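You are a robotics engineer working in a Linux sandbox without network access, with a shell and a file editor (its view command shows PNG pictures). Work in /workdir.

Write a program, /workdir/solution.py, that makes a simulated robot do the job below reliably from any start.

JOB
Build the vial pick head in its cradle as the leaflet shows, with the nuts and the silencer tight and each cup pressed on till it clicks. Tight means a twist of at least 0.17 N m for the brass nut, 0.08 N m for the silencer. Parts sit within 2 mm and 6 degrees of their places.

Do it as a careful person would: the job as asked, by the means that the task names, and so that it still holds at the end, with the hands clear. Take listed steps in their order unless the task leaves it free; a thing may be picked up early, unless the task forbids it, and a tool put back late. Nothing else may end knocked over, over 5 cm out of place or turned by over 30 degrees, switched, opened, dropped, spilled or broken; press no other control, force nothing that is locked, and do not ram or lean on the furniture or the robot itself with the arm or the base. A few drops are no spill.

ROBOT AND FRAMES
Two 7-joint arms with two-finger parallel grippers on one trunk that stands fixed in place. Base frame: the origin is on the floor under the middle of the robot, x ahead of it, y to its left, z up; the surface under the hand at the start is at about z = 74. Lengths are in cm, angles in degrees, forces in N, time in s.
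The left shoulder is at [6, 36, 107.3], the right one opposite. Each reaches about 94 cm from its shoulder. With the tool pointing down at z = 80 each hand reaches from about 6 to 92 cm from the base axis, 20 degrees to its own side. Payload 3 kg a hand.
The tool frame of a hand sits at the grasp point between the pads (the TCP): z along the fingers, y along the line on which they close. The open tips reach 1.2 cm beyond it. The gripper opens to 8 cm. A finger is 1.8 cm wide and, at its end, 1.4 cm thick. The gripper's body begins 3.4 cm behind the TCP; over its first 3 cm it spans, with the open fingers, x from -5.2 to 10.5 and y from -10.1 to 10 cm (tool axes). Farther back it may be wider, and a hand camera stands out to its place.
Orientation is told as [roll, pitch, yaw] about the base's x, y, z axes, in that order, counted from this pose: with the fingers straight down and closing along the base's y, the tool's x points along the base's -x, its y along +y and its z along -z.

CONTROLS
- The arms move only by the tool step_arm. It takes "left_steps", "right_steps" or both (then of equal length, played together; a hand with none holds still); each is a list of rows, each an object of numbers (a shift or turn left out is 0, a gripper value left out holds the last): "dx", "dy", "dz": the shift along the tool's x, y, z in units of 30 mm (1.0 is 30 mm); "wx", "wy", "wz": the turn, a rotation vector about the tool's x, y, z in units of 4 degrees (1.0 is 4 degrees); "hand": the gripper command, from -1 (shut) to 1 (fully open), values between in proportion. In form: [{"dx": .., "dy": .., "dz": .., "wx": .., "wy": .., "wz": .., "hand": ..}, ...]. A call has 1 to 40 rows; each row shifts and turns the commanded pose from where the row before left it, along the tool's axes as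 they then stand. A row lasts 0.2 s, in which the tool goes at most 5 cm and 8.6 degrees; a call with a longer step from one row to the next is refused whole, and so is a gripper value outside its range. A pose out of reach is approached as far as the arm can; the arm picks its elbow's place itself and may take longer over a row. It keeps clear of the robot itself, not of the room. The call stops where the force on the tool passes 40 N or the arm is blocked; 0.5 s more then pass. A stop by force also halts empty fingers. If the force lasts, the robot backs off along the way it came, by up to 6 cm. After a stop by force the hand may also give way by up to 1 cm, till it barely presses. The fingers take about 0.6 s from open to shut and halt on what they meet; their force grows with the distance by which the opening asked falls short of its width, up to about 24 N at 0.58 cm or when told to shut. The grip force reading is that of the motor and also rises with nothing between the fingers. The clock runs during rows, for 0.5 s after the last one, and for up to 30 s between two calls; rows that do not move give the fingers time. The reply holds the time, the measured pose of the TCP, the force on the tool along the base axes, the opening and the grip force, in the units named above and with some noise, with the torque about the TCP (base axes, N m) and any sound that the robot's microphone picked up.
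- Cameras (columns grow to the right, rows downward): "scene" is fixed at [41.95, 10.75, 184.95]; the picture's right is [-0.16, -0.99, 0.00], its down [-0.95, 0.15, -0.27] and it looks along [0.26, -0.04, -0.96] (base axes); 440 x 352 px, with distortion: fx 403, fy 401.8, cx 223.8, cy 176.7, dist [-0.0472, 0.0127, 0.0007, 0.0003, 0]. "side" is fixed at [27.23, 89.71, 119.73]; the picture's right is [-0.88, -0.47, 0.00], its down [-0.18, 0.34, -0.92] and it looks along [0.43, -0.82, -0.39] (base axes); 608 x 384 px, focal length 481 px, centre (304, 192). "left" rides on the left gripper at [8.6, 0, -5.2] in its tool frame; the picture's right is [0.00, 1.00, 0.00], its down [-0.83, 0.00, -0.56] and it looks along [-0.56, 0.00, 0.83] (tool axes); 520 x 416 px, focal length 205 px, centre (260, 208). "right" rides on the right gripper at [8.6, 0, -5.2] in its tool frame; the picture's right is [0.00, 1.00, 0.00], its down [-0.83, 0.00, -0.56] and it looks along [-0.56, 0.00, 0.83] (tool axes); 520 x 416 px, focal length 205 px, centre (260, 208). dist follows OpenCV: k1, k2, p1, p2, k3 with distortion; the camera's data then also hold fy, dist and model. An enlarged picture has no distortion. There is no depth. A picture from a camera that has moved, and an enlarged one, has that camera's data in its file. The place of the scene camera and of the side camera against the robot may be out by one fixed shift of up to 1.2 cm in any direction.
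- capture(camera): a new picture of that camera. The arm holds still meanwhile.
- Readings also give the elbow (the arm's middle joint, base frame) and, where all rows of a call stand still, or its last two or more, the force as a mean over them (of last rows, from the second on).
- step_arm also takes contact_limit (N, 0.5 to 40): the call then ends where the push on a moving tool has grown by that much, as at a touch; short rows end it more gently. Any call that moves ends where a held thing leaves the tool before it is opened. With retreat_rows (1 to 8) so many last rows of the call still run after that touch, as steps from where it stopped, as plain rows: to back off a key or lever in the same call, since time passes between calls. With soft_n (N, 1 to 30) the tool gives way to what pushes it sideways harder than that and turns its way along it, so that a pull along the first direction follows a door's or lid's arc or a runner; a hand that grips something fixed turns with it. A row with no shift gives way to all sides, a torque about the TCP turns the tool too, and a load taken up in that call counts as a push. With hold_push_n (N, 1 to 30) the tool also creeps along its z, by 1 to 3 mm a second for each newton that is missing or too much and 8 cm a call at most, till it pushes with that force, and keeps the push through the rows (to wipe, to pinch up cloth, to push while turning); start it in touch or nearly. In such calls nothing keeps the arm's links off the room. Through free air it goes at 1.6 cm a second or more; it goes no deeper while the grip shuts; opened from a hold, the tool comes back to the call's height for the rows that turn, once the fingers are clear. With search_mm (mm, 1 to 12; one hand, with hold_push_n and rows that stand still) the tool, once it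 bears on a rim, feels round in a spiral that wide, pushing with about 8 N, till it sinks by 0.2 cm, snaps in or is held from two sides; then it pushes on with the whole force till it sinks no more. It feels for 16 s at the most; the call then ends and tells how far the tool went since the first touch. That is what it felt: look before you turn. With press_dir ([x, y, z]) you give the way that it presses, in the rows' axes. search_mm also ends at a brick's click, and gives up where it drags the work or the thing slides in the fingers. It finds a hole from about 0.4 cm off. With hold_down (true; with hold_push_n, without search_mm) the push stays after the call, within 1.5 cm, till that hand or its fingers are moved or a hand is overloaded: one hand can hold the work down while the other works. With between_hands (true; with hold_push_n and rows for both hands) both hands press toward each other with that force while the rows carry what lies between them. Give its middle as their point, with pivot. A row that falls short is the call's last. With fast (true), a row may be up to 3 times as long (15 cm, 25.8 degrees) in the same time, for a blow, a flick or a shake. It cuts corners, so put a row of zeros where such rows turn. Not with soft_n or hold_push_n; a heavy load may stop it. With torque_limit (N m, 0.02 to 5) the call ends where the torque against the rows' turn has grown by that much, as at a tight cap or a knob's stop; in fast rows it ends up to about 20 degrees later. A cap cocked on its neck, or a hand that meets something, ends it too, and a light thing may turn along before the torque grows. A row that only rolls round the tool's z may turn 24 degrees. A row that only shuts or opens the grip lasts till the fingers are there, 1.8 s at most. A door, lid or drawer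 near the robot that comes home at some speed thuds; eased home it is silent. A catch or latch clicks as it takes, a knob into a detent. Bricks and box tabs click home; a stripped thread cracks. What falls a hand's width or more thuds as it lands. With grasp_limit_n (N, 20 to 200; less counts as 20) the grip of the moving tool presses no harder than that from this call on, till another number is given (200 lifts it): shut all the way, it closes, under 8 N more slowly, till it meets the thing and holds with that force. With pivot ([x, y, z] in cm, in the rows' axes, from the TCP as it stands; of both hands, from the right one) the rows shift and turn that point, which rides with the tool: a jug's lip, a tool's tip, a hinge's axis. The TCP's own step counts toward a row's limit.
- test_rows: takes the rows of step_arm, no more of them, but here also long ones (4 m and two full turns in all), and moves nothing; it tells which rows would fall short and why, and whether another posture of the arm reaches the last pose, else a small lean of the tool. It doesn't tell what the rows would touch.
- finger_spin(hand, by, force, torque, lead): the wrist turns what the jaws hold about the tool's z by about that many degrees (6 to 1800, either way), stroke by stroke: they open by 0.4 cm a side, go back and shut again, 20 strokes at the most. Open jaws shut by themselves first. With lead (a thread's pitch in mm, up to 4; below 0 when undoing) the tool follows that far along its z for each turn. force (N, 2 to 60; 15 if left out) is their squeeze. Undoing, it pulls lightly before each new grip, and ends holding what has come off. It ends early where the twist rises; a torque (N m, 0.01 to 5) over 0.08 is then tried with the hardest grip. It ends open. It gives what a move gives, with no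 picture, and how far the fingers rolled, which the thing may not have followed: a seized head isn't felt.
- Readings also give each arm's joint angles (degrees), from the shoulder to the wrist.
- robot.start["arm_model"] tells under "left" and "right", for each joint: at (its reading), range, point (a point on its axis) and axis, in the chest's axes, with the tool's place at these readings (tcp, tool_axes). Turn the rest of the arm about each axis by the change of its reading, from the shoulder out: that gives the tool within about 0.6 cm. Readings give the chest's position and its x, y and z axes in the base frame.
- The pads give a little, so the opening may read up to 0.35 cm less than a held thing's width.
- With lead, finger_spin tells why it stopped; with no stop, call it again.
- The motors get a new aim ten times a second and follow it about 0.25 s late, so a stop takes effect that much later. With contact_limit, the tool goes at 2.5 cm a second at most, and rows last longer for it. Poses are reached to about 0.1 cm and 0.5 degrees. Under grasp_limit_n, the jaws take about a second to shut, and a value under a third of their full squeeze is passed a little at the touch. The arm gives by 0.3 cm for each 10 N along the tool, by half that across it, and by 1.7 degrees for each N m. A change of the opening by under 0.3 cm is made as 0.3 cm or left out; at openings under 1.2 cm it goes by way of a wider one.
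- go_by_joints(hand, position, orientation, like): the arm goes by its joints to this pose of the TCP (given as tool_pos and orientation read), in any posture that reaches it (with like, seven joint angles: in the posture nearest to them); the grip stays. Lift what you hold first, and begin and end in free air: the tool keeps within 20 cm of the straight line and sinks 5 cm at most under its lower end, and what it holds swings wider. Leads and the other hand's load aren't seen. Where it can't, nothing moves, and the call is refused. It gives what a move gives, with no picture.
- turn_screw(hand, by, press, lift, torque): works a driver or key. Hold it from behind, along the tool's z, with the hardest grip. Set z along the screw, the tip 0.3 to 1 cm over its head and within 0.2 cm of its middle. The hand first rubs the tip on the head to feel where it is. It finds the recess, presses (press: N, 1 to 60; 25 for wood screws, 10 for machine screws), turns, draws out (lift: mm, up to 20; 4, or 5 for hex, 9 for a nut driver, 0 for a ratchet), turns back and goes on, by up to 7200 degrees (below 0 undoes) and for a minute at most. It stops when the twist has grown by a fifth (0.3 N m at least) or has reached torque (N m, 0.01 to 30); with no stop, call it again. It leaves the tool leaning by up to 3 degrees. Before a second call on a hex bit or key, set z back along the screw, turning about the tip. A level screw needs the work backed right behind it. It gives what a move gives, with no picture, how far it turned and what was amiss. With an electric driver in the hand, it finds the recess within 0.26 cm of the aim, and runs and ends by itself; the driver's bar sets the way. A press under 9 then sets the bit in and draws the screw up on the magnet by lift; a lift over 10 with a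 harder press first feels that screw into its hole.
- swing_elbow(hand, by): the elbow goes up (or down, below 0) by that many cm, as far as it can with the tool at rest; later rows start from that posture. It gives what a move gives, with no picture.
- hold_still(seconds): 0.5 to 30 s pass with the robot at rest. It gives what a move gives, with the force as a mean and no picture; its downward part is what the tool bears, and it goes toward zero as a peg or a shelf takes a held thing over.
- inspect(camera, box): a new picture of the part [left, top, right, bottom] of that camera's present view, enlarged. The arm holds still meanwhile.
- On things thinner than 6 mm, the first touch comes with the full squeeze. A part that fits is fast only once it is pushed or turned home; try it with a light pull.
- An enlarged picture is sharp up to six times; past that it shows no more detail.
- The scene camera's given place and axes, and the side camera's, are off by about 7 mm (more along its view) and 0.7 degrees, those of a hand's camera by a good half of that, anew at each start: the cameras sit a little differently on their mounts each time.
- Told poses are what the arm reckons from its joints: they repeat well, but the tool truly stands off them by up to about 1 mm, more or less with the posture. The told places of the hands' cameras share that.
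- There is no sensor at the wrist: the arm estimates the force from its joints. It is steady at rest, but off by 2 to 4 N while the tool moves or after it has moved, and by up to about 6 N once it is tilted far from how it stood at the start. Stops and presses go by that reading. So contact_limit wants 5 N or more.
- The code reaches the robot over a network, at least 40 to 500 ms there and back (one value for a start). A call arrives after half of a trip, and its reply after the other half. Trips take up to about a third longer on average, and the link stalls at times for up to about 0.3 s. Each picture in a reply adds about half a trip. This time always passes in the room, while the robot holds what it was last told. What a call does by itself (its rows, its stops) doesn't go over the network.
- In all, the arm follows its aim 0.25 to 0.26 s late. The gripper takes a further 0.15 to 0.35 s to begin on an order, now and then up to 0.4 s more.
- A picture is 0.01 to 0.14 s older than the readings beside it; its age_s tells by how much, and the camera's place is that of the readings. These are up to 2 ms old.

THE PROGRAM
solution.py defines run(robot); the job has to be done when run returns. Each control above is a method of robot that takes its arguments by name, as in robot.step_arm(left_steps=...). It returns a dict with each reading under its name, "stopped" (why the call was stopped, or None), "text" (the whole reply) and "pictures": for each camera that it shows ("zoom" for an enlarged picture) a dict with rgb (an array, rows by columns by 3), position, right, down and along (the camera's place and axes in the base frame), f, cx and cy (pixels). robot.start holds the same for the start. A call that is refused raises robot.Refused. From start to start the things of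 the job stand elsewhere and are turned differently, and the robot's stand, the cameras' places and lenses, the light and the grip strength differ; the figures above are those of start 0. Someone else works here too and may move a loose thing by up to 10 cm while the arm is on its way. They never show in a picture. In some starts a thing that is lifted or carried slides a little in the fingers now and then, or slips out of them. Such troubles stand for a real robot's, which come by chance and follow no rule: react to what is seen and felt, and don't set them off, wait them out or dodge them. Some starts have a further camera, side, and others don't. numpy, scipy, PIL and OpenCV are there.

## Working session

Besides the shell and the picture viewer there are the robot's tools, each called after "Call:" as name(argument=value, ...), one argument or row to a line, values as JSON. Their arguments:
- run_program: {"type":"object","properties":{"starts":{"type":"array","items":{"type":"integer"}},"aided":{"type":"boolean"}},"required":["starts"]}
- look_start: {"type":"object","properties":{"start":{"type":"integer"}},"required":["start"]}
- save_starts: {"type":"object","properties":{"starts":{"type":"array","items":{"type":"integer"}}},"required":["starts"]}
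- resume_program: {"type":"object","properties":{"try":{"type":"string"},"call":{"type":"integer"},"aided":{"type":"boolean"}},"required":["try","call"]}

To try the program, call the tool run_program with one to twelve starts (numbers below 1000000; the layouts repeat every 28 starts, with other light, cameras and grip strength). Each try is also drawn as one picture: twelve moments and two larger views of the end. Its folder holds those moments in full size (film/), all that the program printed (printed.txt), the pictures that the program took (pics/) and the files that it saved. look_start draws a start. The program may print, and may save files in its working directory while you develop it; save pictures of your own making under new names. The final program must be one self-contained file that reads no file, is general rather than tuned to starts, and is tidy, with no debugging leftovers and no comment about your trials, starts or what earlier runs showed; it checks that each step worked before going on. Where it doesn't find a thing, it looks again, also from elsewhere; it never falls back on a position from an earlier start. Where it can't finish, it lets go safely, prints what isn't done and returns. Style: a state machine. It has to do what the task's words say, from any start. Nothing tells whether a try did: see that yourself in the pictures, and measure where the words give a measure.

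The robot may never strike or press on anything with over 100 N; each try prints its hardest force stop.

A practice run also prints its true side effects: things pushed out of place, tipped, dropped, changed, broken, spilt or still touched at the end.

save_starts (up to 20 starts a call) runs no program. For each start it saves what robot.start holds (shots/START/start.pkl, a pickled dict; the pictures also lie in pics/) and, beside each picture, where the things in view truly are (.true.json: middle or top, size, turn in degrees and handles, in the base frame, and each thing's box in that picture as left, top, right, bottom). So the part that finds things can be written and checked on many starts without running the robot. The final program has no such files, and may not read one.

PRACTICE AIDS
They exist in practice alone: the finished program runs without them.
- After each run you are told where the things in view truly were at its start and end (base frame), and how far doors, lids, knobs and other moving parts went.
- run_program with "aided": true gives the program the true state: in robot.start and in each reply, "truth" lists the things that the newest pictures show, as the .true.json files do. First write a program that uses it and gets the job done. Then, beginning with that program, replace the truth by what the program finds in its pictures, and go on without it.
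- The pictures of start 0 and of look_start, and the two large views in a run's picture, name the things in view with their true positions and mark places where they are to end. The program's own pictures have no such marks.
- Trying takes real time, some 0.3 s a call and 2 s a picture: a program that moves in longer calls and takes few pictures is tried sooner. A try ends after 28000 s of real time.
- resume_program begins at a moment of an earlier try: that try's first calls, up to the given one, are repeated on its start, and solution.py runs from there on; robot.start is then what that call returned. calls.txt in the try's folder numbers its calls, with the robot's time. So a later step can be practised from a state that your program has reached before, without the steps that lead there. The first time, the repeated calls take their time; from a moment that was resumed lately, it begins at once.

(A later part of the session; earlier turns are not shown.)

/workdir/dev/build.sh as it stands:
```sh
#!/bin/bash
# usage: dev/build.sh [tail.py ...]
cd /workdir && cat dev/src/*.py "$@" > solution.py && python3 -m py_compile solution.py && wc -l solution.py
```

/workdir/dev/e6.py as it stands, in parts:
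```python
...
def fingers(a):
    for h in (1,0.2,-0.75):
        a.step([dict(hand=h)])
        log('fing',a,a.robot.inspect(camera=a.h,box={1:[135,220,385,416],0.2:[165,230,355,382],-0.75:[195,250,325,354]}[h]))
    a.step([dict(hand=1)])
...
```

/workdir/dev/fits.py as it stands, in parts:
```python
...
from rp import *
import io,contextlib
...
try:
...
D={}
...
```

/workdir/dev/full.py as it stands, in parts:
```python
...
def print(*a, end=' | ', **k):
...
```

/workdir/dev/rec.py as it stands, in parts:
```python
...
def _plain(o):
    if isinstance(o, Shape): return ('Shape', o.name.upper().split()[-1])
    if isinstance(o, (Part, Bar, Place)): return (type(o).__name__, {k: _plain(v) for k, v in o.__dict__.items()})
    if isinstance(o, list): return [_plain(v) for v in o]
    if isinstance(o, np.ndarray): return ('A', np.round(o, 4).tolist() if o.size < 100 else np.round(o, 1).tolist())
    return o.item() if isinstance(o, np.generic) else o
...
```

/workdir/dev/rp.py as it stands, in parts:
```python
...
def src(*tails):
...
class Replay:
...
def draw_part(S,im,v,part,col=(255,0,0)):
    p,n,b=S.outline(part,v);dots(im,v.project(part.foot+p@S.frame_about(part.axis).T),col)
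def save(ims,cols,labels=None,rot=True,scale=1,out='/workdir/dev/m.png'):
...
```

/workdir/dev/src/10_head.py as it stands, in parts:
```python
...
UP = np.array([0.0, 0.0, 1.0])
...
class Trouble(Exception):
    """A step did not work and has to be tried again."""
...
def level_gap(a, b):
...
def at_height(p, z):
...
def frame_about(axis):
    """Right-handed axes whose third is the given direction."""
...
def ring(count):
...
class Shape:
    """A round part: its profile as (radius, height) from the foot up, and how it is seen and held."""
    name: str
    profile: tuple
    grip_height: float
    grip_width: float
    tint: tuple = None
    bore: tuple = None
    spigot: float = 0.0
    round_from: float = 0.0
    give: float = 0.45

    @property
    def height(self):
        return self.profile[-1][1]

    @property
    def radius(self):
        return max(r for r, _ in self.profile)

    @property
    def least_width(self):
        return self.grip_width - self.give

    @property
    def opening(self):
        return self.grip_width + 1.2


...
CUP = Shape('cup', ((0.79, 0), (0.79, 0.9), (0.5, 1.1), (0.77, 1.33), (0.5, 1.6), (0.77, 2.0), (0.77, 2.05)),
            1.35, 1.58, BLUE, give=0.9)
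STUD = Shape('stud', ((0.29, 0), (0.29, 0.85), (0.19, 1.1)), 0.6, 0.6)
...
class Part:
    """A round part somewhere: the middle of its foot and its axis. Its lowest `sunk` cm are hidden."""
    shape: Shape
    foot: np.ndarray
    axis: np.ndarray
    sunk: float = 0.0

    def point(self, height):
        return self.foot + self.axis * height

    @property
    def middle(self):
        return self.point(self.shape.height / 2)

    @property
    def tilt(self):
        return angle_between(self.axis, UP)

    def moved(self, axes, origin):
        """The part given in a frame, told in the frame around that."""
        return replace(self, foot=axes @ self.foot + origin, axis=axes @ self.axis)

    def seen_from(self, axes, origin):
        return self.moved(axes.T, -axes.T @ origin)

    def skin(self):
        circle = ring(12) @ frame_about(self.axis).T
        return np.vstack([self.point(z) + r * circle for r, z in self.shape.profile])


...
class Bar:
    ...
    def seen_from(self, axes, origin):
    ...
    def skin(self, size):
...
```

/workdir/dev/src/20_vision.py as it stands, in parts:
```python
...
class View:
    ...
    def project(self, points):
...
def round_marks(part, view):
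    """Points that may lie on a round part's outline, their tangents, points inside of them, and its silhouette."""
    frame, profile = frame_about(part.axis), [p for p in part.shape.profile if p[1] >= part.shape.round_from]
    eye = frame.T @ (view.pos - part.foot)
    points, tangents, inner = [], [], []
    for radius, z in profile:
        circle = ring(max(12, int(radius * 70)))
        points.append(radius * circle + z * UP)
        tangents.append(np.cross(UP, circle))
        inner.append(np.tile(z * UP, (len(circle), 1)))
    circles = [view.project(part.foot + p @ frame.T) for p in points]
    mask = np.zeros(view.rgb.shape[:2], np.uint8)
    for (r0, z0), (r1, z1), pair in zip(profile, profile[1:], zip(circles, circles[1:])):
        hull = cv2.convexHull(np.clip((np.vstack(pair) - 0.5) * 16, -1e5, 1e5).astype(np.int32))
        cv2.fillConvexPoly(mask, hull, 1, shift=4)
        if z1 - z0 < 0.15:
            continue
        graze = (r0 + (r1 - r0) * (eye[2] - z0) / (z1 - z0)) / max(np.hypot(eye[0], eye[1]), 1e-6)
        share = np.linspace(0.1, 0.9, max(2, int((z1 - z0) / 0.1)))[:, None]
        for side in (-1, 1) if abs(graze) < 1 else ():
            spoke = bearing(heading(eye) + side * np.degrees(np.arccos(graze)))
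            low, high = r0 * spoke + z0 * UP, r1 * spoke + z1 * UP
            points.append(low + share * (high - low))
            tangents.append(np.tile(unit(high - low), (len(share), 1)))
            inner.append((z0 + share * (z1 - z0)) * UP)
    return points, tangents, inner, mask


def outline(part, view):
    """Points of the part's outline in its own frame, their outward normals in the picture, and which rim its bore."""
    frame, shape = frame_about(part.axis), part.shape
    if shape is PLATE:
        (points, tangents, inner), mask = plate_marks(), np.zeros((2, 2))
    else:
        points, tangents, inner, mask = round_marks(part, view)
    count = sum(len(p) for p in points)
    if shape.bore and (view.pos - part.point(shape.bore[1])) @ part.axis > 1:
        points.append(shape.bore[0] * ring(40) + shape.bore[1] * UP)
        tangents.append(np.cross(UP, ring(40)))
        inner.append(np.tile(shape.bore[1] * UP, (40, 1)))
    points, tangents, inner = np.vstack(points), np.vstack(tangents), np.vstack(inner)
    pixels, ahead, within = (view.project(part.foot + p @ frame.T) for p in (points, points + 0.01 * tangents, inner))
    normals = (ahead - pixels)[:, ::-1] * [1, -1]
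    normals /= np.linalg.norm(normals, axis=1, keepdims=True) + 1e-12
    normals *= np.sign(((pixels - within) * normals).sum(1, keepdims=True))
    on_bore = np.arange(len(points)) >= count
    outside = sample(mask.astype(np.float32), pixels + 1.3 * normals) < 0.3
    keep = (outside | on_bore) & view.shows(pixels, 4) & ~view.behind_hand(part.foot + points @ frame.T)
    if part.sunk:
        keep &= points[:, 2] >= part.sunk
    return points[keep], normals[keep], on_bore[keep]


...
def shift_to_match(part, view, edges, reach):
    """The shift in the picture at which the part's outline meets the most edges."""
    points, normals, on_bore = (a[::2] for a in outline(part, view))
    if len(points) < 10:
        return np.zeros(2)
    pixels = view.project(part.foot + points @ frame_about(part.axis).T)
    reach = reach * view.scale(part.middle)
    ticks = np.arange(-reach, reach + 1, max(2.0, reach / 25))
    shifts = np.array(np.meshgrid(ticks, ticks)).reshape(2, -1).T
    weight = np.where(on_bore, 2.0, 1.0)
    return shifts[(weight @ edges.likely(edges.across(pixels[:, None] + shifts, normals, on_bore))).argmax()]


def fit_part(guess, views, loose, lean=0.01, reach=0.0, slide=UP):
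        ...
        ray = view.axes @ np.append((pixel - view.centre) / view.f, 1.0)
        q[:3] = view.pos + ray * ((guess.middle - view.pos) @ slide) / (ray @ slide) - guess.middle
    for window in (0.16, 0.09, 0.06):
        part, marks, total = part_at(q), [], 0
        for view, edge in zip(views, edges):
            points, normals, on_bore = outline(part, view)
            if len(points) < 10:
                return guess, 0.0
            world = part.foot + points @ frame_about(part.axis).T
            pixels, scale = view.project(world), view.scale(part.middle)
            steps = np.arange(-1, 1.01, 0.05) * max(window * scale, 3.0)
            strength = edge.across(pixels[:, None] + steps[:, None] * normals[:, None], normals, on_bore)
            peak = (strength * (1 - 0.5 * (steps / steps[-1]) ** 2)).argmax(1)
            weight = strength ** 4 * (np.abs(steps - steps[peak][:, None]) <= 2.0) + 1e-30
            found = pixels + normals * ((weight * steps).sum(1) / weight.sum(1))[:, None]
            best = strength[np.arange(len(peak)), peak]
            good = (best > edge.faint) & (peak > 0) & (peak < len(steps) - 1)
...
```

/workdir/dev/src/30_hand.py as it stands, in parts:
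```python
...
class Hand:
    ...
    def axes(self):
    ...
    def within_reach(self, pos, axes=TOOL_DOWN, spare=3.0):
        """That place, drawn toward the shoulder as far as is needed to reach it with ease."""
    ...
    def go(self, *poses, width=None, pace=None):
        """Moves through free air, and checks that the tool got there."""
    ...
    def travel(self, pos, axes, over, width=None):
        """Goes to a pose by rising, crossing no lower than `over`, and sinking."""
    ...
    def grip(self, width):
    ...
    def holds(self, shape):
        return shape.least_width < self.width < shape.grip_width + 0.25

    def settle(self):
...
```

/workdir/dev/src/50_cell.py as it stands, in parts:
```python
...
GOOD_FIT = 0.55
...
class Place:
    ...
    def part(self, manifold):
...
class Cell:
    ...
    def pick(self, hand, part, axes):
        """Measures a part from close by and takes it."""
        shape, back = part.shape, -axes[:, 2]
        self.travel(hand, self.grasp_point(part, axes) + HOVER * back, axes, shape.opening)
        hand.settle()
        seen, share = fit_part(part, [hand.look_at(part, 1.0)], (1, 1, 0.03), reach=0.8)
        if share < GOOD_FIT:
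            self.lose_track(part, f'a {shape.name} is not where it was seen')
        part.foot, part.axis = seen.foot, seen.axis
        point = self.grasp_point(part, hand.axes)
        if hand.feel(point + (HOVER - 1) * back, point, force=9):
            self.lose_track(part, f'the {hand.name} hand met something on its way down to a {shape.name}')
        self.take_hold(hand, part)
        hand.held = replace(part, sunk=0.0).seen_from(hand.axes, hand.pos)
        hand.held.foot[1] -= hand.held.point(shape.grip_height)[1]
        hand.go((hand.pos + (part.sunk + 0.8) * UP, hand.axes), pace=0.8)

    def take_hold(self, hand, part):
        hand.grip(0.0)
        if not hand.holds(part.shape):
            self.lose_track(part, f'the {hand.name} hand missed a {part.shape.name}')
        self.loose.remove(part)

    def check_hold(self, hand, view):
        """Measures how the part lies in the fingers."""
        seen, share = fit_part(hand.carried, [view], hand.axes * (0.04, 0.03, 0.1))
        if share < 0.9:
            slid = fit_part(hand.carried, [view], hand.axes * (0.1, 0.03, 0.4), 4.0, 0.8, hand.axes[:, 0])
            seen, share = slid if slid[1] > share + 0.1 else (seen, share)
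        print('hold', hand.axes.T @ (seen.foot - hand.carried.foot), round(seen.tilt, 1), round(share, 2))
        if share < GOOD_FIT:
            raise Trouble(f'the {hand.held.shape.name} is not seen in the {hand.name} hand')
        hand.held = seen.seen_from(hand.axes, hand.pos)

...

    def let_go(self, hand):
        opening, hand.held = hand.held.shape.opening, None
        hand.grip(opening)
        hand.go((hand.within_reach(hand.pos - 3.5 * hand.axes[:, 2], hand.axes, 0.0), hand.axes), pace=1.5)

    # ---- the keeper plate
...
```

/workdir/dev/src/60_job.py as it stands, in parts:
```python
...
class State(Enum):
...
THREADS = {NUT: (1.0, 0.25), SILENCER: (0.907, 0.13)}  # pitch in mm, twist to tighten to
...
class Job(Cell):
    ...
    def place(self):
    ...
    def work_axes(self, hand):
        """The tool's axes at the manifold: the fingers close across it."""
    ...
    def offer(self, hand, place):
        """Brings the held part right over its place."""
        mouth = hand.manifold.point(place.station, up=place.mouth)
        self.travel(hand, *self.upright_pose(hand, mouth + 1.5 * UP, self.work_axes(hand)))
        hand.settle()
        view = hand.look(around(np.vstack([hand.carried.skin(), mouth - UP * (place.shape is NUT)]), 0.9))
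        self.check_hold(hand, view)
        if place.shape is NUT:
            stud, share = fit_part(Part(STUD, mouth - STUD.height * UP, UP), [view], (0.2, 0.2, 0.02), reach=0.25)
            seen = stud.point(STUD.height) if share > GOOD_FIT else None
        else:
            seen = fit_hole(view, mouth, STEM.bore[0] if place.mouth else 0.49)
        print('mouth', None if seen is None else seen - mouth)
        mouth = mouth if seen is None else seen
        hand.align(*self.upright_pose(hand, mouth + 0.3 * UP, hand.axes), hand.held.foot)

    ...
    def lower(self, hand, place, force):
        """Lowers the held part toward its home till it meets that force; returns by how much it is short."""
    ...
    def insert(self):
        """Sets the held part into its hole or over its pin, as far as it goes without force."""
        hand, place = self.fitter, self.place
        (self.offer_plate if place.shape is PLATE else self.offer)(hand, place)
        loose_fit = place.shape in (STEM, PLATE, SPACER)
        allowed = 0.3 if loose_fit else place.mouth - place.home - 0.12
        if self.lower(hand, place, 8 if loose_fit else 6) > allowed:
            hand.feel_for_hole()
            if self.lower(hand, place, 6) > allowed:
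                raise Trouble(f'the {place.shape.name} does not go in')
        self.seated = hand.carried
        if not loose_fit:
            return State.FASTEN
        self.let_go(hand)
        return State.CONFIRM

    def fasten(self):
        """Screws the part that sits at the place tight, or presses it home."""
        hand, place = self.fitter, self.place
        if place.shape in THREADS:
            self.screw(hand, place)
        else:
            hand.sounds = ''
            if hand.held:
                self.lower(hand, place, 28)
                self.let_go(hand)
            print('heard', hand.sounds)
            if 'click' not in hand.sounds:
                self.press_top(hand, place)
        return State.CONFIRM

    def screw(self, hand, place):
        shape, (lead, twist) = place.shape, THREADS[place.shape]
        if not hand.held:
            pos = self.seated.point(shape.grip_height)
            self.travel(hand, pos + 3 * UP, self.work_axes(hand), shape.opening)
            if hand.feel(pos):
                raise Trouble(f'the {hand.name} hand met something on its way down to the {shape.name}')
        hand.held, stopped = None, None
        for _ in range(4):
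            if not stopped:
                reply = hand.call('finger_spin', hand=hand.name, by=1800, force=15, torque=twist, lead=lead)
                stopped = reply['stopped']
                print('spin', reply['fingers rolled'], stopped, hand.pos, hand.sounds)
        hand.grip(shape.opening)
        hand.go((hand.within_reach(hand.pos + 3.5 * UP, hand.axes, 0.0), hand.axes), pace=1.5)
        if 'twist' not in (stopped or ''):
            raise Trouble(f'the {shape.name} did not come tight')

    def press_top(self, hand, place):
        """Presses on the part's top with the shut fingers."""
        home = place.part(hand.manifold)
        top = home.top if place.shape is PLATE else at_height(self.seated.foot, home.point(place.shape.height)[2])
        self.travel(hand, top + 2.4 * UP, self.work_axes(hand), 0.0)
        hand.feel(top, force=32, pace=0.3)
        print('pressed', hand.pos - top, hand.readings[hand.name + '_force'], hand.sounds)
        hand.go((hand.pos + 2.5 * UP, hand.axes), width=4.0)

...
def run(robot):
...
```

```bash
cd /workdir/dev; cat ../runs/018_start0/log.txt; echo; cat ../runs/018_start7/log.txt; echo; cat > cl <<'E'
#!/bin/bash
cd /workdir/dev; python3 rp.py $1 -t -n $2 | sed "s/step_a //; s/'left_steps'/L/; s/'right_steps'/R/; s/'contact_limit'/cl/; s/stopped in row [0-9]* (\w* hand)=.*//" | grep -v -e hold_s | cut -c1-${3:-200}
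E
chmod +x cl; ./cl 018_start0 72-110; python3 fits.py 018_start0 full.py 90-106 4 0.8
```

```text
[0 0s calibrate] [57 77s survey] 
[71 83s gather] [77 97s relay] hold [-0.04  0.03  0.02] 0.1 0.98 | [84 108s survey] 
[84 108s gather] [90 118s relay] hold [-0.01 -0.01  0.07] 0.1 0.45 | relay: the cup is not seen in the right hand | [93 124s recover] [94 126s relay] hold [-0.01 -0.01  0.07] 0.0 0.45 | relay: the cup is not seen in the right hand | [97 127s recover] [98 129s relay] hold [-0.01 -0.01  0.07] 0.0 0.45 | relay: the cup is not seen in the right hand | [101 131s recover] [102 132s relay] hold [-0.01 -0.01  0.07] 0.0 0.45 | relay: the cup is not seen in the right hand | [105 134s recover] [106 136s relay] hold [-0.01 -0.01  0.07] 0.0 0.45 | relay: the cup is not seen in the right hand | [109 137s recover] [110 139s relay] hold [-0.01 -0.    0.07] 0.0 0.45 | relay: the cup is not seen in the right hand | [113 140s recover] [114 142s relay] hold [-0.01 -0.01  0.07] 0.1 0.45 | relay: the cup is not seen in the right hand | [117 144s recover] [118 146s relay] hold [-0.01 -0.01  0.07] 0.0 0.45 | relay: the cup is not seen in the right hand | [121 147s recover] [121 147s give_up] calls 121 cpu 18 {'step_arm': (50, 167), 'capture': (12, 13), 'hold_still': (18, 23), 'inspect': (41, 44)} | 
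[0 0s calibrate] [57 90s survey] 
[71 97s gather] [77 115s relay] hold [-0.05 -0.01  0.06] 0.0 1.0 | [84 128s survey] 
[84 128s gather] [90 139s relay] hold [-0.05 -0.01  0.08] 0.1 0.98 | [97 152s survey] 
[97 152s gather] [103 164s relay] hold [-0.    0.    0.06] 0.1 0.15 | relay: the cup is not seen in the right hand | [106 169s recover] [107 172s relay] hold [-0.01 -0.    0.06] 0.1 0.15 | relay: the cup is not seen in the right hand | [110 174s recover] [111 177s relay] hold [-0.    0.    0.06] 0.1 0.15 | relay: the cup is not seen in the right hand | [114 178s recover] [115 181s relay] hold [-0.01  0.    0.06] 0.1 0.15 | relay: the cup is not seen in the right hand | [118 182s recover] [119 185s relay] hold [-0.    0.    0.06] 0.1 0.15 | relay: the cup is not seen in the right hand | [122 187s recover] [123 190s relay] hold [-0.07 -0.01  0.08] 1.3 0.28 | relay: the cup is not seen in the right hand | [126 191s recover] [127 194s relay] hold [-0.   -0.    0.06] 0.1 0.15 | relay: the cup is not seen in the right hand | [130 196s recover] [131 199s relay] hold [-0.    0.    0.06] 0.1 0.15 | relay: the cup is not seen in the right hand | [134 200s recover] [134 200s give_up] calls 134 cpu 20 {'step_arm': (59, 205), 'capture': (13, 18), 'hold_still': (19, 27), 'inspect': (43, 59)} | 
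72 90s {R: 10} [69.11, -36.07, 79.92] [0.1, 0.1, 0.3] F [0.0, 2.1, 0.3] w 3.08 0.0 
74 inspect {}
75 95s {R: 15, cl: 9} [69.12, -36.02, 75.37] [0.0, 0.1, 0.3] F [-1.3, 0.7, 1.8] w 3.08 0.0 
76 96s {R: 1} [69.12, -36.02, 75.37] [0.0, 0.1, 0.3] F [-1.1, 0.6, 1.8] w 1.83 24.0 
77 97s {R: 1} [69.12, -36.04, 76.16] [0.0, 0.1, 0.3] F [-0.5, -0.7, 1.2] w 1.83 23.7 
78 103s {R: 27} [63.57, 8.13, 78.09] [0.1, 0.1, 0.3] F [2.4, 0.6, 0.6] w 1.83 23.7 
79 capture {}
80 inspect {}
81 104s {R: 1} [63.44, 7.98, 76.14] [0.1, 0.0, 0.3] F [1.3, 0.9, 1.8] w 1.83 24.1 
82 106s {R: 6, cl: 6} [63.48, 7.99, 75.37] [0.1, 0.1, 0.3] F [0.6, 0.9, 0.9] w 1.83 23.9 stopped in row 6 (right hand): the force on the tool changed 
83 107s {R: 1} [63.48, 8.0, 75.37] [0.1, 0.1, 0.3] F [0.7, 1.0, 1.0] w 3.16 0.0 
84 108s {R: 5} [63.47, 7.97, 78.88] [0.1, 0.1, 0.3] F [2.1, 1.4, 0.2] w 3.16 0.1 
85 112s {R: 12} [70.37, -28.06, 79.85] [0.0, 0.0, 9.6] F [1.2, 0.1, 1.0] w 2.73 0.0 
87 inspect {}
88 116s {R: 15, cl: 9} [70.47, -28.01, 75.32] [0.0, 0.0, 9.6] F [1.5, 3.2, 2.1] w 2.73 0.0 
89 118s {R: 1} [70.45, -28.05, 75.53] [0.0, 0.0, 9.9] F [0.4, 1.8, 5.0] w 1.05 24.1 stopped in row 1 (right hand): the force on the tool passed  stops so far=1, the hardest at 40 N 
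90 118s {R: 1} [70.5, -28.12, 76.23] [0.0, 0.0, 9.9] F [0.9, 1.8, -0.6] w 1.05 24.3  stops so far=1, the hardest at 40 N
91 124s {R: 25} [67.73, 9.51, 78.13] [0.0, 0.1, 9.9] F [-0.5, 1.0, -2.2] w 1.05 24.1  stops so far=1, the hardest at 40 N
92 capture {}
93 inspect {}
94 126s {R: 5} [67.77, 9.5, 81.11] [0.0, 0.1, 9.9] F [0.5, 0.3, -1.7] w 1.05 24.6  stops so far=1, the hardest at 40 N
95 127s {R: 3} [68.04, 9.53, 78.26] [0.0, 0.0, 9.9] F [1.7, -0.4, 1.5] w 1.05 24.5  stops so far=1, the hardest at 40 N
96 capture {}
97 inspect {}
98 129s {R: 5} [68.03, 9.49, 81.21] [0.0, 0.0, 9.9] F [1.7, 0.3, 0.6] w 1.05 24.1  stops so far=1, the hardest at 40 N
99 131s {R: 3} [67.85, 9.57, 78.2] [0.0, 0.0, 9.9] F [2.5, -0.7, -0.1] w 1.05 23.9  stops so far=1, the hardest at 40 N
100 capture {}
101 inspect {}
102 132s {R: 5} [67.91, 9.59, 81.14] [0.0, 0.0, 9.9] F [2.4, -0.3, -2.0] w 1.05 24.0  stops so far=1, the hardest at 40 N
103 134s {R: 3} [67.88, 9.55, 78.13] [0.0, 0.0, 9.9] F [1.1, 2.6, 0.9] w 1.05 24.0  stops so far=1, the hardest at 40 N
104 capture {}
105 inspect {}
106 136s {R: 5} [67.91, 9.5, 81.16] [0.0, 0.0, 9.9] F [0.6, 1.6, 1.4] w 1.05 24.3  stops so far=1, the hardest at 40 N
107 137s {R: 3} [67.92, 9.54, 78.13] [0.0, 0.0, 9.9] F [2.3, 0.6, 0.4] w 1.05 23.7  stops so far=1, the hardest at 40 N
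108 capture {}
109 inspect {}
110 139s {R: 5} [67.95, 9.56, 81.1] [0.0, 0.0, 9.9] F [1.3, 0.3, -1.4] w 1.05 24.0  stops so far=1, the hardest at 40 N
end
```

View /workdir/dev/m.png

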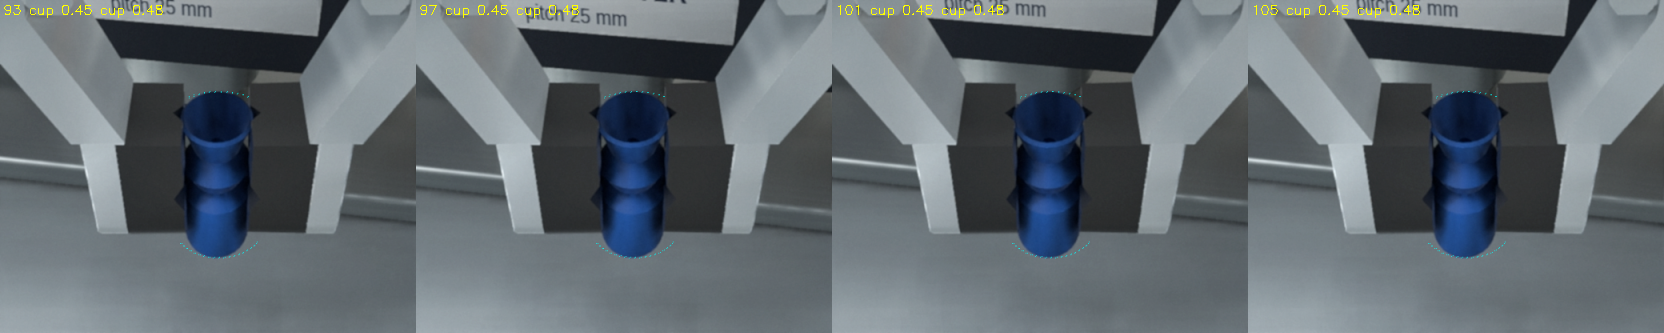

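```bash
cd /workdir/dev && cat > ed.py <<'E'
def sub(p,*pairs):
    p='/workdir/dev/src/'+p;s=open(p).read()
    for a,b in pairs:
        assert s.count(a)==1,(p,a,s.count(a))
        s=s.replace(a,b)
    open(p,'w').write(s)
E
python3 - <<'E'
from ed import sub
sub('10_head.py',
("    give: float = 0.45\n","    soft: bool = False\n"),
("""    @property
    def least_width(self):
        return self.grip_width - self.give

""","""    @property
    def squeeze(self):
        \"\"\"The opening to ask for: a soft part is held lightly, so that it stays round.\"\"\"
        return self.grip_width - 0.28 if self.soft else 0.0

"""),
("BLUE, give=0.9)","BLUE, soft=True)"),
("""its axis. Its lowest `sunk` cm are hidden.\"\"\"""","""its axis.

    Its lowest `sunk` cm are hidden, and `pinch` tells along which direction and by what share it is squashed.
    \"\"\""""),
("""    sunk: float = 0.0

    def point(self, height):""","""    sunk: float = 0.0
    pinch: tuple = (0.0, 0.0, 0.0)

    @property
    def frame(self):
        squash = np.outer(self.pinch, self.pinch) / max(np.linalg.norm(self.pinch), 1e-9)
        return (np.eye(3) - squash) @ frame_about(self.axis)

    def point(self, height):"""),
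("foot=axes @ self.foot + origin, axis=axes @ self.axis)","foot=axes @ self.foot + origin, axis=axes @ self.axis, pinch=axes @ self.pinch)"),
("circle = ring(12) @ frame_about(self.axis).T","circle = ring(12) @ self.frame.T"))
sub('20_vision.py',
("frame, profile = frame_about(part.axis), [","frame, profile = part.frame, ["),
("eye = frame.T @ (view.pos - part.foot)","eye = np.linalg.solve(frame, view.pos - part.foot)"),
("frame, shape = frame_about(part.axis), part.shape","frame, shape = part.frame, part.shape"),
("view.project(part.foot + points @ frame_about(part.axis).T)","view.project(part.foot + points @ part.frame.T)"),
("world = part.foot + points @ frame_about(part.axis).T","world = part.foot + points @ part.frame.T"))
sub('30_hand.py',
("""        return shape.least_width < self.width < shape.grip_width + 0.25
""","""        squeezed = self.readings[self.name + '_grip_force'] > 1.2
        return squeezed and -0.25 < shape.grip_width - self.width < (0.9 if shape.soft else 0.45)
"""))
sub('50_cell.py',
("""        hand.grip(0.0)
        if not hand.holds""","""        hand.grip(part.shape.squeeze)
        if not hand.holds"""),
("""        \"\"\"Measures how the part lies in the fingers.\"\"\"
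""","""        \"\"\"Measures how the part lies in the fingers; tells whether it was seen.\"\"\"
        if hand.held.shape.soft:
            hand.held.pinch = (0.0, max(0.0, 1 - (hand.width + 0.04) / hand.held.shape.grip_width), 0.0)
"""),
("""        if share < GOOD_FIT:
            raise Trouble(f'the {hand.held.shape.name} is not seen in the {hand.name} hand')
        hand.held = seen.seen_from(hand.axes, hand.pos)
""","""        if share > GOOD_FIT:
            hand.held = seen.seen_from(hand.axes, hand.pos)
        return share > GOOD_FIT
"""))
sub('60_job.py',
("""        self.check_hold(hand, view)
""","""        if not self.check_hold(hand, view):
            raise Trouble(f'the {place.shape.name} is not seen in the {hand.name} hand')
"""),
("""        self.seated = hand.carried
        if not loose_fit:
            return State.FASTEN
        self.let_go(hand)
        return State.CONFIRM
""","""        self.seated = replace(hand.carried, pinch=np.zeros(3)) if place.shape.soft else hand.carried
        if place.shape not in THREADS:
            self.let_go(hand)
        return State.CONFIRM if loose_fit else State.FASTEN
"""),
("""            hand.sounds = ''
            if hand.held:
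                self.lower(hand, place, 28)
                self.let_go(hand)
            print('heard', hand.sounds)
            if 'click' not in hand.sounds:
                self.press_top(hand, place)
""","""            hand.sounds = ''
            self.press_top(hand, place)
"""))
sub('50_cell.py',("""    def let_go(self, hand):
        opening, hand.held = hand.held.shape.opening, None
        hand.grip(opening)
        hand.go((hand.within_reach(hand.pos - 3.5 * hand.axes[:, 2], hand.axes, 0.0), hand.axes), pace=1.5)
""","""    def let_go(self, hand, shape=None):
        opening, hand.held = (shape or hand.held.shape).opening, None
        hand.grip(opening)
        hand.go((hand.within_reach(hand.pos - 3.5 * hand.axes[:, 2], hand.axes, 0.0), hand.axes), pace=1.5)
"""))
sub('60_job.py',("""        hand.grip(shape.opening)
        hand.go((hand.within_reach(hand.pos + 3.5 * UP, hand.axes, 0.0), hand.axes), pace=1.5)
        if 'twist'""","""        self.let_go(hand, shape)
        if 'twist'"""),
("""        self.travel(hand, top + 2.4 * UP, self.work_axes(hand), 0.0)
""","""        if level_gap(hand.pos, top) > 0.5:
            self.travel(hand, top + 4 * UP, self.work_axes(hand))
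        hand.grip(0.0)
        hand.go((at_height(top, max(top[2], self.seated.skin()[:, 2].max()) + 1.6), self.work_axes(hand)))
"""))
E
sed -i 's/S.frame_about(part.axis).T),col)/part.frame.T),col)/' rp.py
sed -i "s/    if isinstance(o, list): return \[_plain(v) for v in o\]/    if isinstance(o, list): return [_plain(v) for v in o]\n    if isinstance(o, tuple): o = np.array(o)/" rec.py
python3 - <<'E'
from rp import *
for run,n in(('018_start0',93),('018_start7',106)):
    S=src('rec.py','full.py');R=Replay(run,n)
    try:S.run(R)
    except End as e:print(e,''.join(S._log)[-200:])
E
```

```text
end [0 0s calibrate] [57 77s survey] 
[71 83s gather] [77 97s relay] hold [-0.04  0.03  0.02] 0.1 0.98 | [84 108s survey] 
[84 108s gather] [90 118s relay] hold [-0.    0.02  0.06] 0.1 0.91 | 
end 5 -0.01  0.06] 0.0 1.0 | [84 128s survey] 
[84 128s gather] [90 139s relay] hold [-0.05 -0.01  0.08] 0.1 0.98 | [97 152s survey] 
[97 152s gather] [103 164s relay] hold [-0.02 -0.    0.04] 0.1 0.92 | 
```

```bash
cd /workdir && dev/build.sh dev/rec.py dev/full.py
```

```text
1676 solution.py
```

Call:
run_program(
  starts=[0,7],
  aided=true,
)

```text
start 0: the program ran to its end; ended at 1238 s after 499 calls; force stops 0; side effects: none; picture: runs/019_start0/film.png
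truly, at the start (base frame, cm): red keeper plate middle [87.4, 37.2, 74.5], turned -81.0 degrees; cup stem middle [61.9, 47.0, 77.1], turned -61.0 degrees; yellow spacer middle [57.8, 1.9, 74.9], turned -126.0 degrees; cup stem middle [63.8, 43.7, 77.1], turned -61.0 degrees; yellow spacer middle [64.5, -7.2, 74.9], turned -118.0 degrees; cup stem middle [65.7, 40.4, 77.1], turned -61.0 degrees; yellow spacer middle [65.2, -14.7, 74.9], turned -87.0 degrees; cup stem middle [67.5, 37.1, 77.1], turned -61.0 degrees; yellow spacer middle [57.8, -22.2, 74.9], turned -114.0 degrees; cup stem middle [69.4, 33.8, 77.1], turned -61.0 degrees; yellow spacer middle [69.1, -36.1, 74.9], turned -56.0 degrees; silencer middle [60.1, 50.4, 77.1], turned -61.0 degrees; suction cup middle [73.6, -9.7, 75.0], turned -113.0 degrees; suction cup middle [60.4, -10.6, 75.0], turned -126.0 degrees; suction cup middle [76.4, -22.6, 75.0], turned -68.0 degrees; suction cup middle [70.5, -28.1, 75.0], turned -74.0 degrees
truly, at the end (base frame, cm): red keeper plate middle [77.0, 11.9, 79.5], turned -90.0 degrees; cup stem middle [77.0, 16.9, 79.9], turned -121.0 degrees; yellow spacer middle [77.0, 9.4, 80.9], turned -156.0 degrees; cup stem middle [77.0, 14.4, 79.9], turned -130.0 degrees; yellow spacer middle [77.0, 11.9, 80.9], turned -118.0 degrees; cup stem middle [77.0, 11.9, 79.9], turned -130.0 degrees; yellow spacer middle [77.0, 14.4, 80.9], turned -117.0 degrees; cup stem middle [77.0, 9.4, 79.9], turned -130.0 degrees; yellow spacer middle [77.0, 16.9, 80.9], turned -143.0 degrees; cup stem middle [77.0, 6.9, 79.9], turned -132.0 degrees; yellow spacer middle [77.0, 6.9, 80.9], turned -86.0 degrees; silencer middle [77.0, -1.5, 80.0], turned -9.0 degrees; suction cup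 middle [77.0, 11.9, 82.8], turned -146.0 degrees; suction cup middle [77.0, 16.9, 82.8], turned -154.0 degrees; suction cup middle [77.0, 14.4, 82.8], turned -100.0 degrees; suction cup middle [77.0, 6.9, 82.8], turned -146.0 degrees
filled 19 t 0.1 | [492 1228s fasten] pressed [ 0.06 -0.05  1.27] [-5.5, 2.2, 19.3] snap | [497 1234s confirm] confirm cup -5.0 [-0.01 -0.02  0.07] 0.94 | [498 1234s inspect] calls 499 cpu 38 {'step_arm': (314, 941), 'capture': (12, 13), 'hold_still': (62, 75), 'inspect': (103, 97), 'finger_spin': (8, 945)} |

start 7: the program ran to its end; ended at 1384 s after 518 calls; force stops 0; side effects: none; picture: runs/019_start7/film.png
truly, at the start (base frame, cm): red keeper plate middle [88.5, 35.2, 74.5], turned -94.0 degrees; cup stem middle [61.9, 40.2, 77.1], turned -90.0 degrees; yellow spacer middle [57.4, -1.5, 74.9], turned -122.0 degrees; cup stem middle [61.9, 36.4, 77.1], turned -90.0 degrees; yellow spacer middle [75.7, -14.6, 74.9], turned -113.0 degrees; cup stem middle [61.9, 32.6, 77.1], turned -90.0 degrees; yellow spacer middle [63.3, -21.3, 74.9], turned -94.0 degrees; cup stem middle [62.0, 28.8, 77.1], turned -90.0 degrees; yellow spacer middle [58.9, -19.7, 74.9], turned -80.0 degrees; cup stem middle [62.0, 25.0, 77.1], turned -90.0 degrees; yellow spacer middle [57.8, -24.1, 74.9], turned -66.0 degrees; silencer middle [61.9, 44.0, 77.1], turned -90.0 degrees; suction cup middle [62.0, -13.2, 75.0], turned -64.0 degrees; suction cup middle [65.7, -12.0, 75.0], turned -105.0 degrees; suction cup middle [69.9, -13.3, 75.0], turned -67.0 degrees; suction cup middle [74.5, -24.3, 75.0], turned -69.0 degrees
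truly, at the end (base frame, cm): red keeper plate middle [77.0, 11.9, 79.5], turned -90.0 degrees; cup stem middle [77.0, 16.9, 79.9], turned -121.0 degrees; yellow spacer middle [77.1, 14.4, 80.9], turned -152.0 degrees; cup stem middle [77.0, 14.4, 79.9], turned -130.0 degrees; yellow spacer middle [77.0, 11.9, 80.9], turned -173.0 degrees; cup stem middle [77.0, 11.9, 79.9], turned -127.0 degrees; yellow spacer middle [77.0, 6.9, 80.9], turned 155.0 degrees; cup stem middle [77.0, 9.4, 79.9], turned -130.0 degrees; yellow spacer middle [77.1, 16.9, 80.9], turned -111.0 degrees; cup stem middle [77.0, 6.9, 79.9], turned -130.0 degrees; yellow spacer middle [77.0, 9.4, 80.9], turned -96.0 degrees; silencer middle [77.0, -1.5, 80.0], turned -37.0 degrees; suction cup middle [77.0, 16.9, 82.8], turned -96.0 degrees; suction cup middle [77.0, 14.4, 82.8], turned -171.0 degrees; suction cup middle [77.0, 9.4, 82.8], turned -101.0 degrees; suction cup middle [77.0, 11.9, 82.8], turned -101.0 degrees
filled 19 .09 | [511 1372s fasten] pressed [ 0.19 -0.    1.19] [-5.8, 1.6, 20.2] snap | [516 1379s confirm] confirm cup -5.0 [-0.01 -0.02  0.08] 0.85 | [517 1379s inspect] calls 518 cpu 41 {'step_arm': (325, 1040), 'capture': (14, 18), 'hold_still': (64, 83), 'inspect': (107, 123), 'finger_spin': (8, 924)} |
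```

```bash
cd /workdir/dev; cp -r src /tmp/src_v2
cat ../runs/019_start0/log.txt; echo; echo; cat ../runs/019_start7/log.txt | cut -c1-600
```

```text
[0 0s calibrate] [57 76s survey] 
[71 82s gather] [77 96s relay] hold [-0.03  0.01 -0.01] 0.0 1.0 | [84 107s survey] 
[84 107s gather] gather: the right arm was stopped: stopped in row 1 (right hand): the held thing left the tool; the commanded pose is now the measured one | [90 117s recover] [91 119s relay] hold [-0.02  0.01 -0.  ] 0.1 0.93 | [98 129s survey] 
[98 129s gather] [104 140s relay] hold [ 0.01  0.01 -0.01] 0.1 0.99 | [111 152s survey] 
[111 152s gather] gather: the right arm was stopped: stopped in row 1 (right hand): the held thing left the tool; the commanded pose is now the measured one | [117 162s recover] [118 164s relay] hold [-0.02  0.01  0.06] 0.0 0.96 | [125 174s survey] 
[125 174s gather] [131 184s relay] hold [-0.03  0.01 -0.06] 0.0 0.92 | [138 194s survey] 
[138 194s gather] [144 205s relay] hold [ 0.   -0.01 -0.04] 0.0 0.99 | [151 217s survey] 
[151 217s gather] [157 229s relay] hold [-0.02  0.01 -0.02] 0.0 0.99 | [164 241s survey] 
[164 241s gather] 
[164 241s fetch] [171 257s insert] hold [ 0.   -0.02  0.  ] 0.5 0.91 | mouth [-0.    0.04  0.  ] | short 0.01 | [178 270s confirm] confirm stem 5.0 [ 0.02 -0.01 -0.01] 0.9 | 
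[179 270s fetch] [185 282s insert] hold [ 0.01 -0.01 -0.  ] 0.4 0.88 | mouth [0.01 0.03 0.  ] | short 0.03 | [194 297s confirm] confirm stem 2.5 [ 0.04 -0.   -0.02] 0.9 | 
[195 297s fetch] [201 309s insert] hold [ 0.   -0.01 -0.01] 0.6 0.91 | mouth [0.03 0.03 0.  ] | short 1.14 | short -0.0 | [210 329s confirm] confirm stem 0.0 [-0.05 -0.01 -0.02] 0.9 | 
[211 329s fetch] [217 341s insert] hold [-0.   -0.01 -0.01] 0.5 0.88 | mouth [-0.03  0.04  0.  ] | short 0.0 | [224 355s confirm] confirm stem -2.5 [-0.   -0.   -0.04] 0.86 | 
[225 355s fetch] [231 366s insert] hold [ 0.   -0.02  0.  ] 0.1 0.89 | mouth [-0.04  0.03  0.  ] | short 0.01 | [239 382s confirm] confirm stem -5.0 [-0.02 -0.01 -0.03] 0.88 | 
[240 382s fetch] [244 396s survey] 
[246 398s gather] 
[246 398s fetch] [253 408s insert] plate [-0.02 -0.01  0.01] [ 0. -1.  0.] 1.0 | short -0.01 | [260 422s confirm] confirm keeper plate 0.0 [0.03 0.05 0.03] 0.74 | 
[261 422s fetch] [267 434s insert] hold [0.01 0.   0.01] 0.0 0.99 | mouth [0.   0.05 0.  ] | short 0.55 | [272 444s fasten] spin 1040.0 None [76.92  3.02 81.85]  | spin 900.0 None [76.96  2.95 81.62]  | spin 373.0 the twist at the wrist rose to the torque asked for [76.93  2.98 81.57]  | [277 614s confirm] confirm nut 9.0 [-0.   -0.   -0.03] 0.83 | 
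[278 614s fetch] [284 624s insert] hold [ 0.   -0.01 -0.02] 0.6 0.97 | mouth [-0.01 -0.01  0.  ] | short 0.91 | [289 633s fasten] spin 1030.0 None [76.89 21.01 82.43]  | spin 900.0 None [76.91 21.04 82.12]  | spin 468.0 the twist at the wrist rose to the torque asked for [76.93 20.99 82.2 ]  | [294 813s confirm] confirm nut -9.0 [-0.06  0.01 -0.06] 0.78 | 
[295 813s fetch] [301 825s relay] hold [-0.03 -0.   -0.02] 0.1 0.96 | [308 835s survey] 
[308 835s gather] 
[308 835s fetch] [315 851s insert] hold [-0.02  0.   -0.04] 0.5 0.95 | mouth [-0.    0.04  0.  ] | short 0.14 | [321 861s fasten] spin 1070.0 None [76.96 -1.46 81.46]  | spin 312.0 the twist at the wrist rose to the torque asked for [77.01 -1.47 81.32]  | [325 960s confirm] confirm silencer 13.4 [-0.01 -0.04 -0.2 ] 0.99 | 
[326 960s fetch] [333 974s insert] hold [-0.03 -0.01  0.01] 0.1 0.99 | mouth [-0.01 -0.05  0.  ] | short -0.05 | [340 987s confirm] confirm spacer 5.0 [-0.02 -0.02  0.01] 0.78 | 
[341 987s fetch] [347 997s insert] hold [-0.03 -0.01  0.01] 0.2 0.94 | mouth [-0.01 -0.05  0.  ] | short -0.01 | [355 1010s confirm] confirm spacer 2.5 [ 0.04 -0.01 -0.01] 0.72 | 
[356 1010s fetch] [362 1021s insert] hold [-0.03 -0.02 -0.  ] 0.6 0.8 | mouth [-0.02 -0.06  0.  ] | short 0.0 | [369 1034s confirm] confirm spacer 0.0 [ 0.01 -0.01 -0.02] 0.75 | 
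[370 1034s fetch] [376 1046s insert] hold [-0.02 -0.01  0.03] 0.2 0.86 | mouth [-0.01 -0.04  0.  ] | short -0.02 | [383 1060s confirm] confirm spacer -2.5 [-0.03 -0.02  0.  ] 0.76 | 
[384 1060s fetch] [390 1072s insert] hold [-0.03 -0.01 -0.  ] 0.1 0.87 | mouth None | short 0.0 | [398 1087s confirm] confirm spacer -5.0 [-0.05 -0.02  0.01] 0.83 | 
[399 1087s fetch] [405 1099s insert] hold [-0.04 -0.01 -0.04] 0.4 0.98 | mouth [-0.03 -0.03  0.  ] | short 0.17 | [412 1111s fasten] pressed [ 0.1  -0.04  1.26] [-6.3, 3.1, 20.6] snap | [417 1117s confirm] confirm cup 5.0 [ 0.   -0.02  0.05] 1.0 | 
[418 1117s fetch] fetch: the left arm was stopped: stopped in row 1 (left hand): the held thing left the tool; the commanded pose is now the measured one | [424 1127s recover] [425 1128s insert] hold [-0.   -0.01 -0.06] 0.2 0.96 | mouth [-0.01 -0.05  0.  ] | short 0.1 | [433 1141s fasten] pressed [ 0.1  -0.01  1.27] [-6.7, 1.8, 21.3] snap | [438 1147s confirm] confirm cup 2.5 [-0.   -0.    0.03] 0.94 | 
[439 1147s fetch] [445 1157s insert] hold [ 0.01 -0.02  0.01] 0.4 0.79 | mouth [-0.01 -0.04  0.  ] | short 0.15 | [452 1169s fasten] pressed [ 0.06 -0.02  1.26] [-6.1, 2.8, 18.0] snap | [457 1175s confirm] confirm cup 0.0 [-0.   -0.    0.06] 0.9 | 
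[458 1175s fetch] [464 1184s insert] hold [-0.01 -0.02 -0.08] 0.3 0.83 | mouth [-0.02 -0.05  0.  ] | short 0.14 | [472 1197s fasten] pressed [0.06 0.09 1.26] [-5.8, 5.0, 20.7] snap | [477 1203s confirm] confirm cup -2.5 [-0.02 -0.01  0.04] 0.91 | 
[478 1203s fetch] [484 1214s insert] hold [-0.   -0.01  0.01] 0.5 0.79 | mouth [-0.03 -0.03  0.  ] | short 0.1 | [492 1228s fasten] pressed [ 0.06 -0.05  1.27] [-5.5, 2.2, 19.3] snap | [497 1234s confirm] confirm cup -5.0 [-0.01 -0.02  0.07] 0.94 | [498 1234s inspect] calls 499 cpu 38 {'step_arm': (314, 941), 'capture': (12, 13), 'hold_still': (62, 75), 'inspect': (103, 97), 'finger_spin': (8, 945)} | 

[0 0s calibrate] [57 90s survey] 
[71 97s gather] [77 115s relay] hold [-0.05 -0.02  0.07] 0.0 1.0 | [84 128s survey] 
[84 128s gather] [90 140s relay] hold [-0.05 -0.01  0.07] 0.4 0.99 | [97 153s survey] 
[97 153s gather] gather: the right arm was stopped: stopped in row 1 (right hand): the held thing left the tool; the commanded pose is now the measured one | [103 164s recover] [104 166s relay] hold [-0.04 -0.02  0.06] 0.1 0.97 | [111 178s survey] 
[111 178s gather] [117 190s relay] hold [-0.04 -0.02  0.05] 0.0 0.97 | [124 202s survey] 
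[124 202s gather] [130 213s relay] hold [-0.03 -0.02  0.06] 0.1 0.89 | [137 226s survey] 
[137 226s gather] [143 238s relay] hold [-0.06 -0.01  0.04] 0.0 1.0 | [150 251s survey] 
[150 251s gather] [156 263s relay] hold [-0.01 -0.01  0.05] 0.2 0.97 | [163 276s survey] 
[163 276s gather] [170 295s relay] hold [-0.01  0.01  0.08] 0.2 0.47 | [177 310s survey] 
[177 310s gather] 
[177 310s fetch] [184 328s insert] hold [-0.01 -0.01  0.02] 0.1 0.91 | mouth [-0.   -0.01  0.  ] | short 0.01 | [191 343s confirm] confirm stem 5.0 [ 0.03 -0.02  0.01] 0.9 | 
[192 343s fetch] [198 356s insert] hold [ 0.01 -0.    0.01] 0.5 0.89 | mouth [-0.01  0.01  0.  ] | short 0.02 | [205 371s confirm] confirm stem 2.5 [ 0.02 -0.02 -0.01] 0.9 | 
[206 371s fetch] [212 384s insert] hold [-0.01 -0.01  0.01] 0.4 0.86 | mouth [-0.02  0.01  0.  ] | short 1.18 | short 0.02 | [221 408s confirm] confirm stem 0.0 [-0.07 -0.02  0.02] 0.85 | 
[222 408s fetch] [228 420s insert] hold [ 0.01 -0.01  0.02] 0.5 0.87 | mouth [-0.08  0.02  0.  ] | short -0.02 | [235 436s confirm] confirm stem -2.5 [-0.04 -0.02 -0.01] 0.87 | 
[236 436s fetch] [242 448s insert] hold [ 0.01 -0.01 -0.  ] 0.2 0.92 | mouth [-0.06  0.    0.  ] | short -0.0 | [249 464s confirm] confirm stem -5.0 [-0.06 -0.02  0.01] 0.86 | 
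[250 464s fetch] [254 479s survey] 
[256 482s gather] 
[256 482s fetch] [263 495s insert] plate [ 0.02 -0.01  0.  ] [ 0.   -1.    0.01] 1.0 | short 0.01 | [270 510s confirm] confirm keeper plate 0.0 [ 0.06 -0.02 -0.01] 0.74 | 
[271 510s fetch] [277 522s insert] hold [-0.01 -0.01 -0.  ] 0.3 0.99 | mouth [-0.04  0.02  0.  ] | short 0.77 | [282 532s fasten] spin 1040.0 None [77.    2.91 82.51]  | spin 900.0 None [76.93  2.96 82.38]  | spin 435.0 the twist at the wrist rose to the torque asked for [76.98  2.95 82.35]  | [287 714s confirm] confirm nut 9.0 [-0.04 -0.02 -0.04] 0.78 | 
[288 714s fetch] [294 726s insert] hold [ 0.01 -0.    0.01] 0.2 0.98 | mouth [-0.07 -0.01  0.  ] | short 0.59 | [299 737s fasten] spin 1030.0 None [77.07 21.   82.3 ]  | spin 900.0 None [77.04 20.96 82.03]  | spin 236.0 the twist at the wrist rose to the torque asked for [76.99 20.97 82.04]  | [304 897s confirm] confirm nut -9.0 [-0.06  0.01 -0.06] 0.73 | 
[305 897s fetch] [311 909s relay] hold [-0.03  0.   -0.  ] 0.0 0.99 | [318 921s survey] 
[318 921s gather] 
[318 921s fetch] [325 937s insert] hold [-0.05 -0.02  0.03] 0.1 0.96 | mouth [-0.03  0.02  0.  ] | short 0.21 | [333 951s fasten] spin 1070.0 None [76.97 -1.54 81.51]  | spin 312.0 the twist at the wrist rose to the torque asked for [77.04 -1.52 81.43]  | [337 1052s confirm] confirm silencer 13.4 [-0.01 -0.08 -0.17] 0.99 | 
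[338 1052s fetch] [345 1069s insert] hold [-0.04 -0.    0.02] 0.3 1.0 | mouth [-0.01 -0.04  0.  ] | short -0.02 | [352 1084s confirm] confirm spacer 5.0 [ 0.01 -0.03  0.01] 0.79 | 
[353 1084s fetch] [359 1096s insert] hold [-0.03 -0.01  0.04] 0.4 0.95 | mouth [-0.02 -0.03  0.  ] | short -0.02 | [366 1110s confirm] confirm spacer 2.5 [ 0.02 -0.   -0.05] 0.68 | 
[367 1110s fetch] [373 1123s insert] hold [-0.02 -0.01  0.04] 0.5 0.8 | mouth [-0.03 -0.04  0.  ] | short -0.03 | [380 1137s confirm] confirm spacer 0.0 [ 0.   -0.03  0.01] 0.73 | 
[381 1137s fetch] [387 1149s insert] hold [-0.03 -0.01  0.04] 0.6 0.96 | mouth [-0.02 -0.02  0.  ] | short -0.03 | [394 1164s confirm] confirm spacer -2.5 [ 0.01 -0.03  0.01] 0.75 | 
[395 1164s fetch] [401 1177s insert] hold [-0.03 -0.01  0.04] 0.6 0.9 | mouth [-0.01 -0.02  0.  ] | short -0.03 | [411 1196s confirm] confirm spacer -5.0 [ 0.03 -0.02 -0.05] 0.83 | 
[412 1196s fetch] fetch: the left hand missed a cup | [417 1208s recover] [419 1212s survey] 
[422 1215s gather] 
[422 1215s fetch] [428 1227s insert] hold [-0.01 -0.01  0.04] 0.3 1.0 | mouth [ 0.   -0.06  0.  ] | short 0.09 | [435 1240s fasten] pressed [0.11 0.02 1.19] [-6.9, 0.9, 18.8] snap | [440 1247s confirm] confirm cup 5.0 [-0.   -0.01  0.  ] 1.0 | 
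[441 1247s fetch] [447 1258s insert] hold [ 0.01 -0.01  0.06] 0.3 0.99 | mouth [-0.02 -0.    0.  ] | short 0.07 | [454 1272s fasten] pressed [0.06 0.02 1.19] [-5.9, 1.7, 19.9] snap | [459 1279s confirm] confirm cup 2.5 [ 0.01  0.   -0.08] 0.91 | 
[460 1279s fetch] [466 1291s insert] hold [-0.01 -0.01 -0.03] 0.5 0.79 | mouth [-0.01 -0.05  0.  ] | short 0.17 | [473 1304s fasten] pressed [ 0.07 -0.06  1.21] [-6.2, 1.0, 19.4] snap | [478 1311s confirm] confirm cup 0.0 [-0.04 -0.01  0.02] 0.92 | 
[479 1311s fetch] [485 1324s insert] hold [ 0.   -0.01  0.01] 0.4 0.85 | mouth [-0.02 -0.03  0.  ] | short 0.11 | [492 1338s fasten] pressed [0.05 0.02 1.19] [-7.3, 1.2, 20.8] snap | [497 1345s confirm] confirm cup -2.5 [ 0.   -0.01  0.02] 0.91 | 
[498 1345s fetch] [504 1357s insert] hold [ 0.01 -0.01 -0.03] 0.6 0.8 | mouth [ 0.02 -0.01  0.  ] | short 0.09 | [511 1372s fasten] pressed [ 0.19 -0.    1.19] [-5.8, 1.6, 20.2] snap | [516 1379s confirm] confirm cup -5.0 [-0.01 -0.02  0.08] 0.85 | [517 1379s inspect] calls 518 cpu 41 {'step_arm': (325, 1040), 'capture': (14, 18), 'hold_still': (64, 83), 'inspect': (107, 123), 'finger_spin': (8, 924)} | 
```

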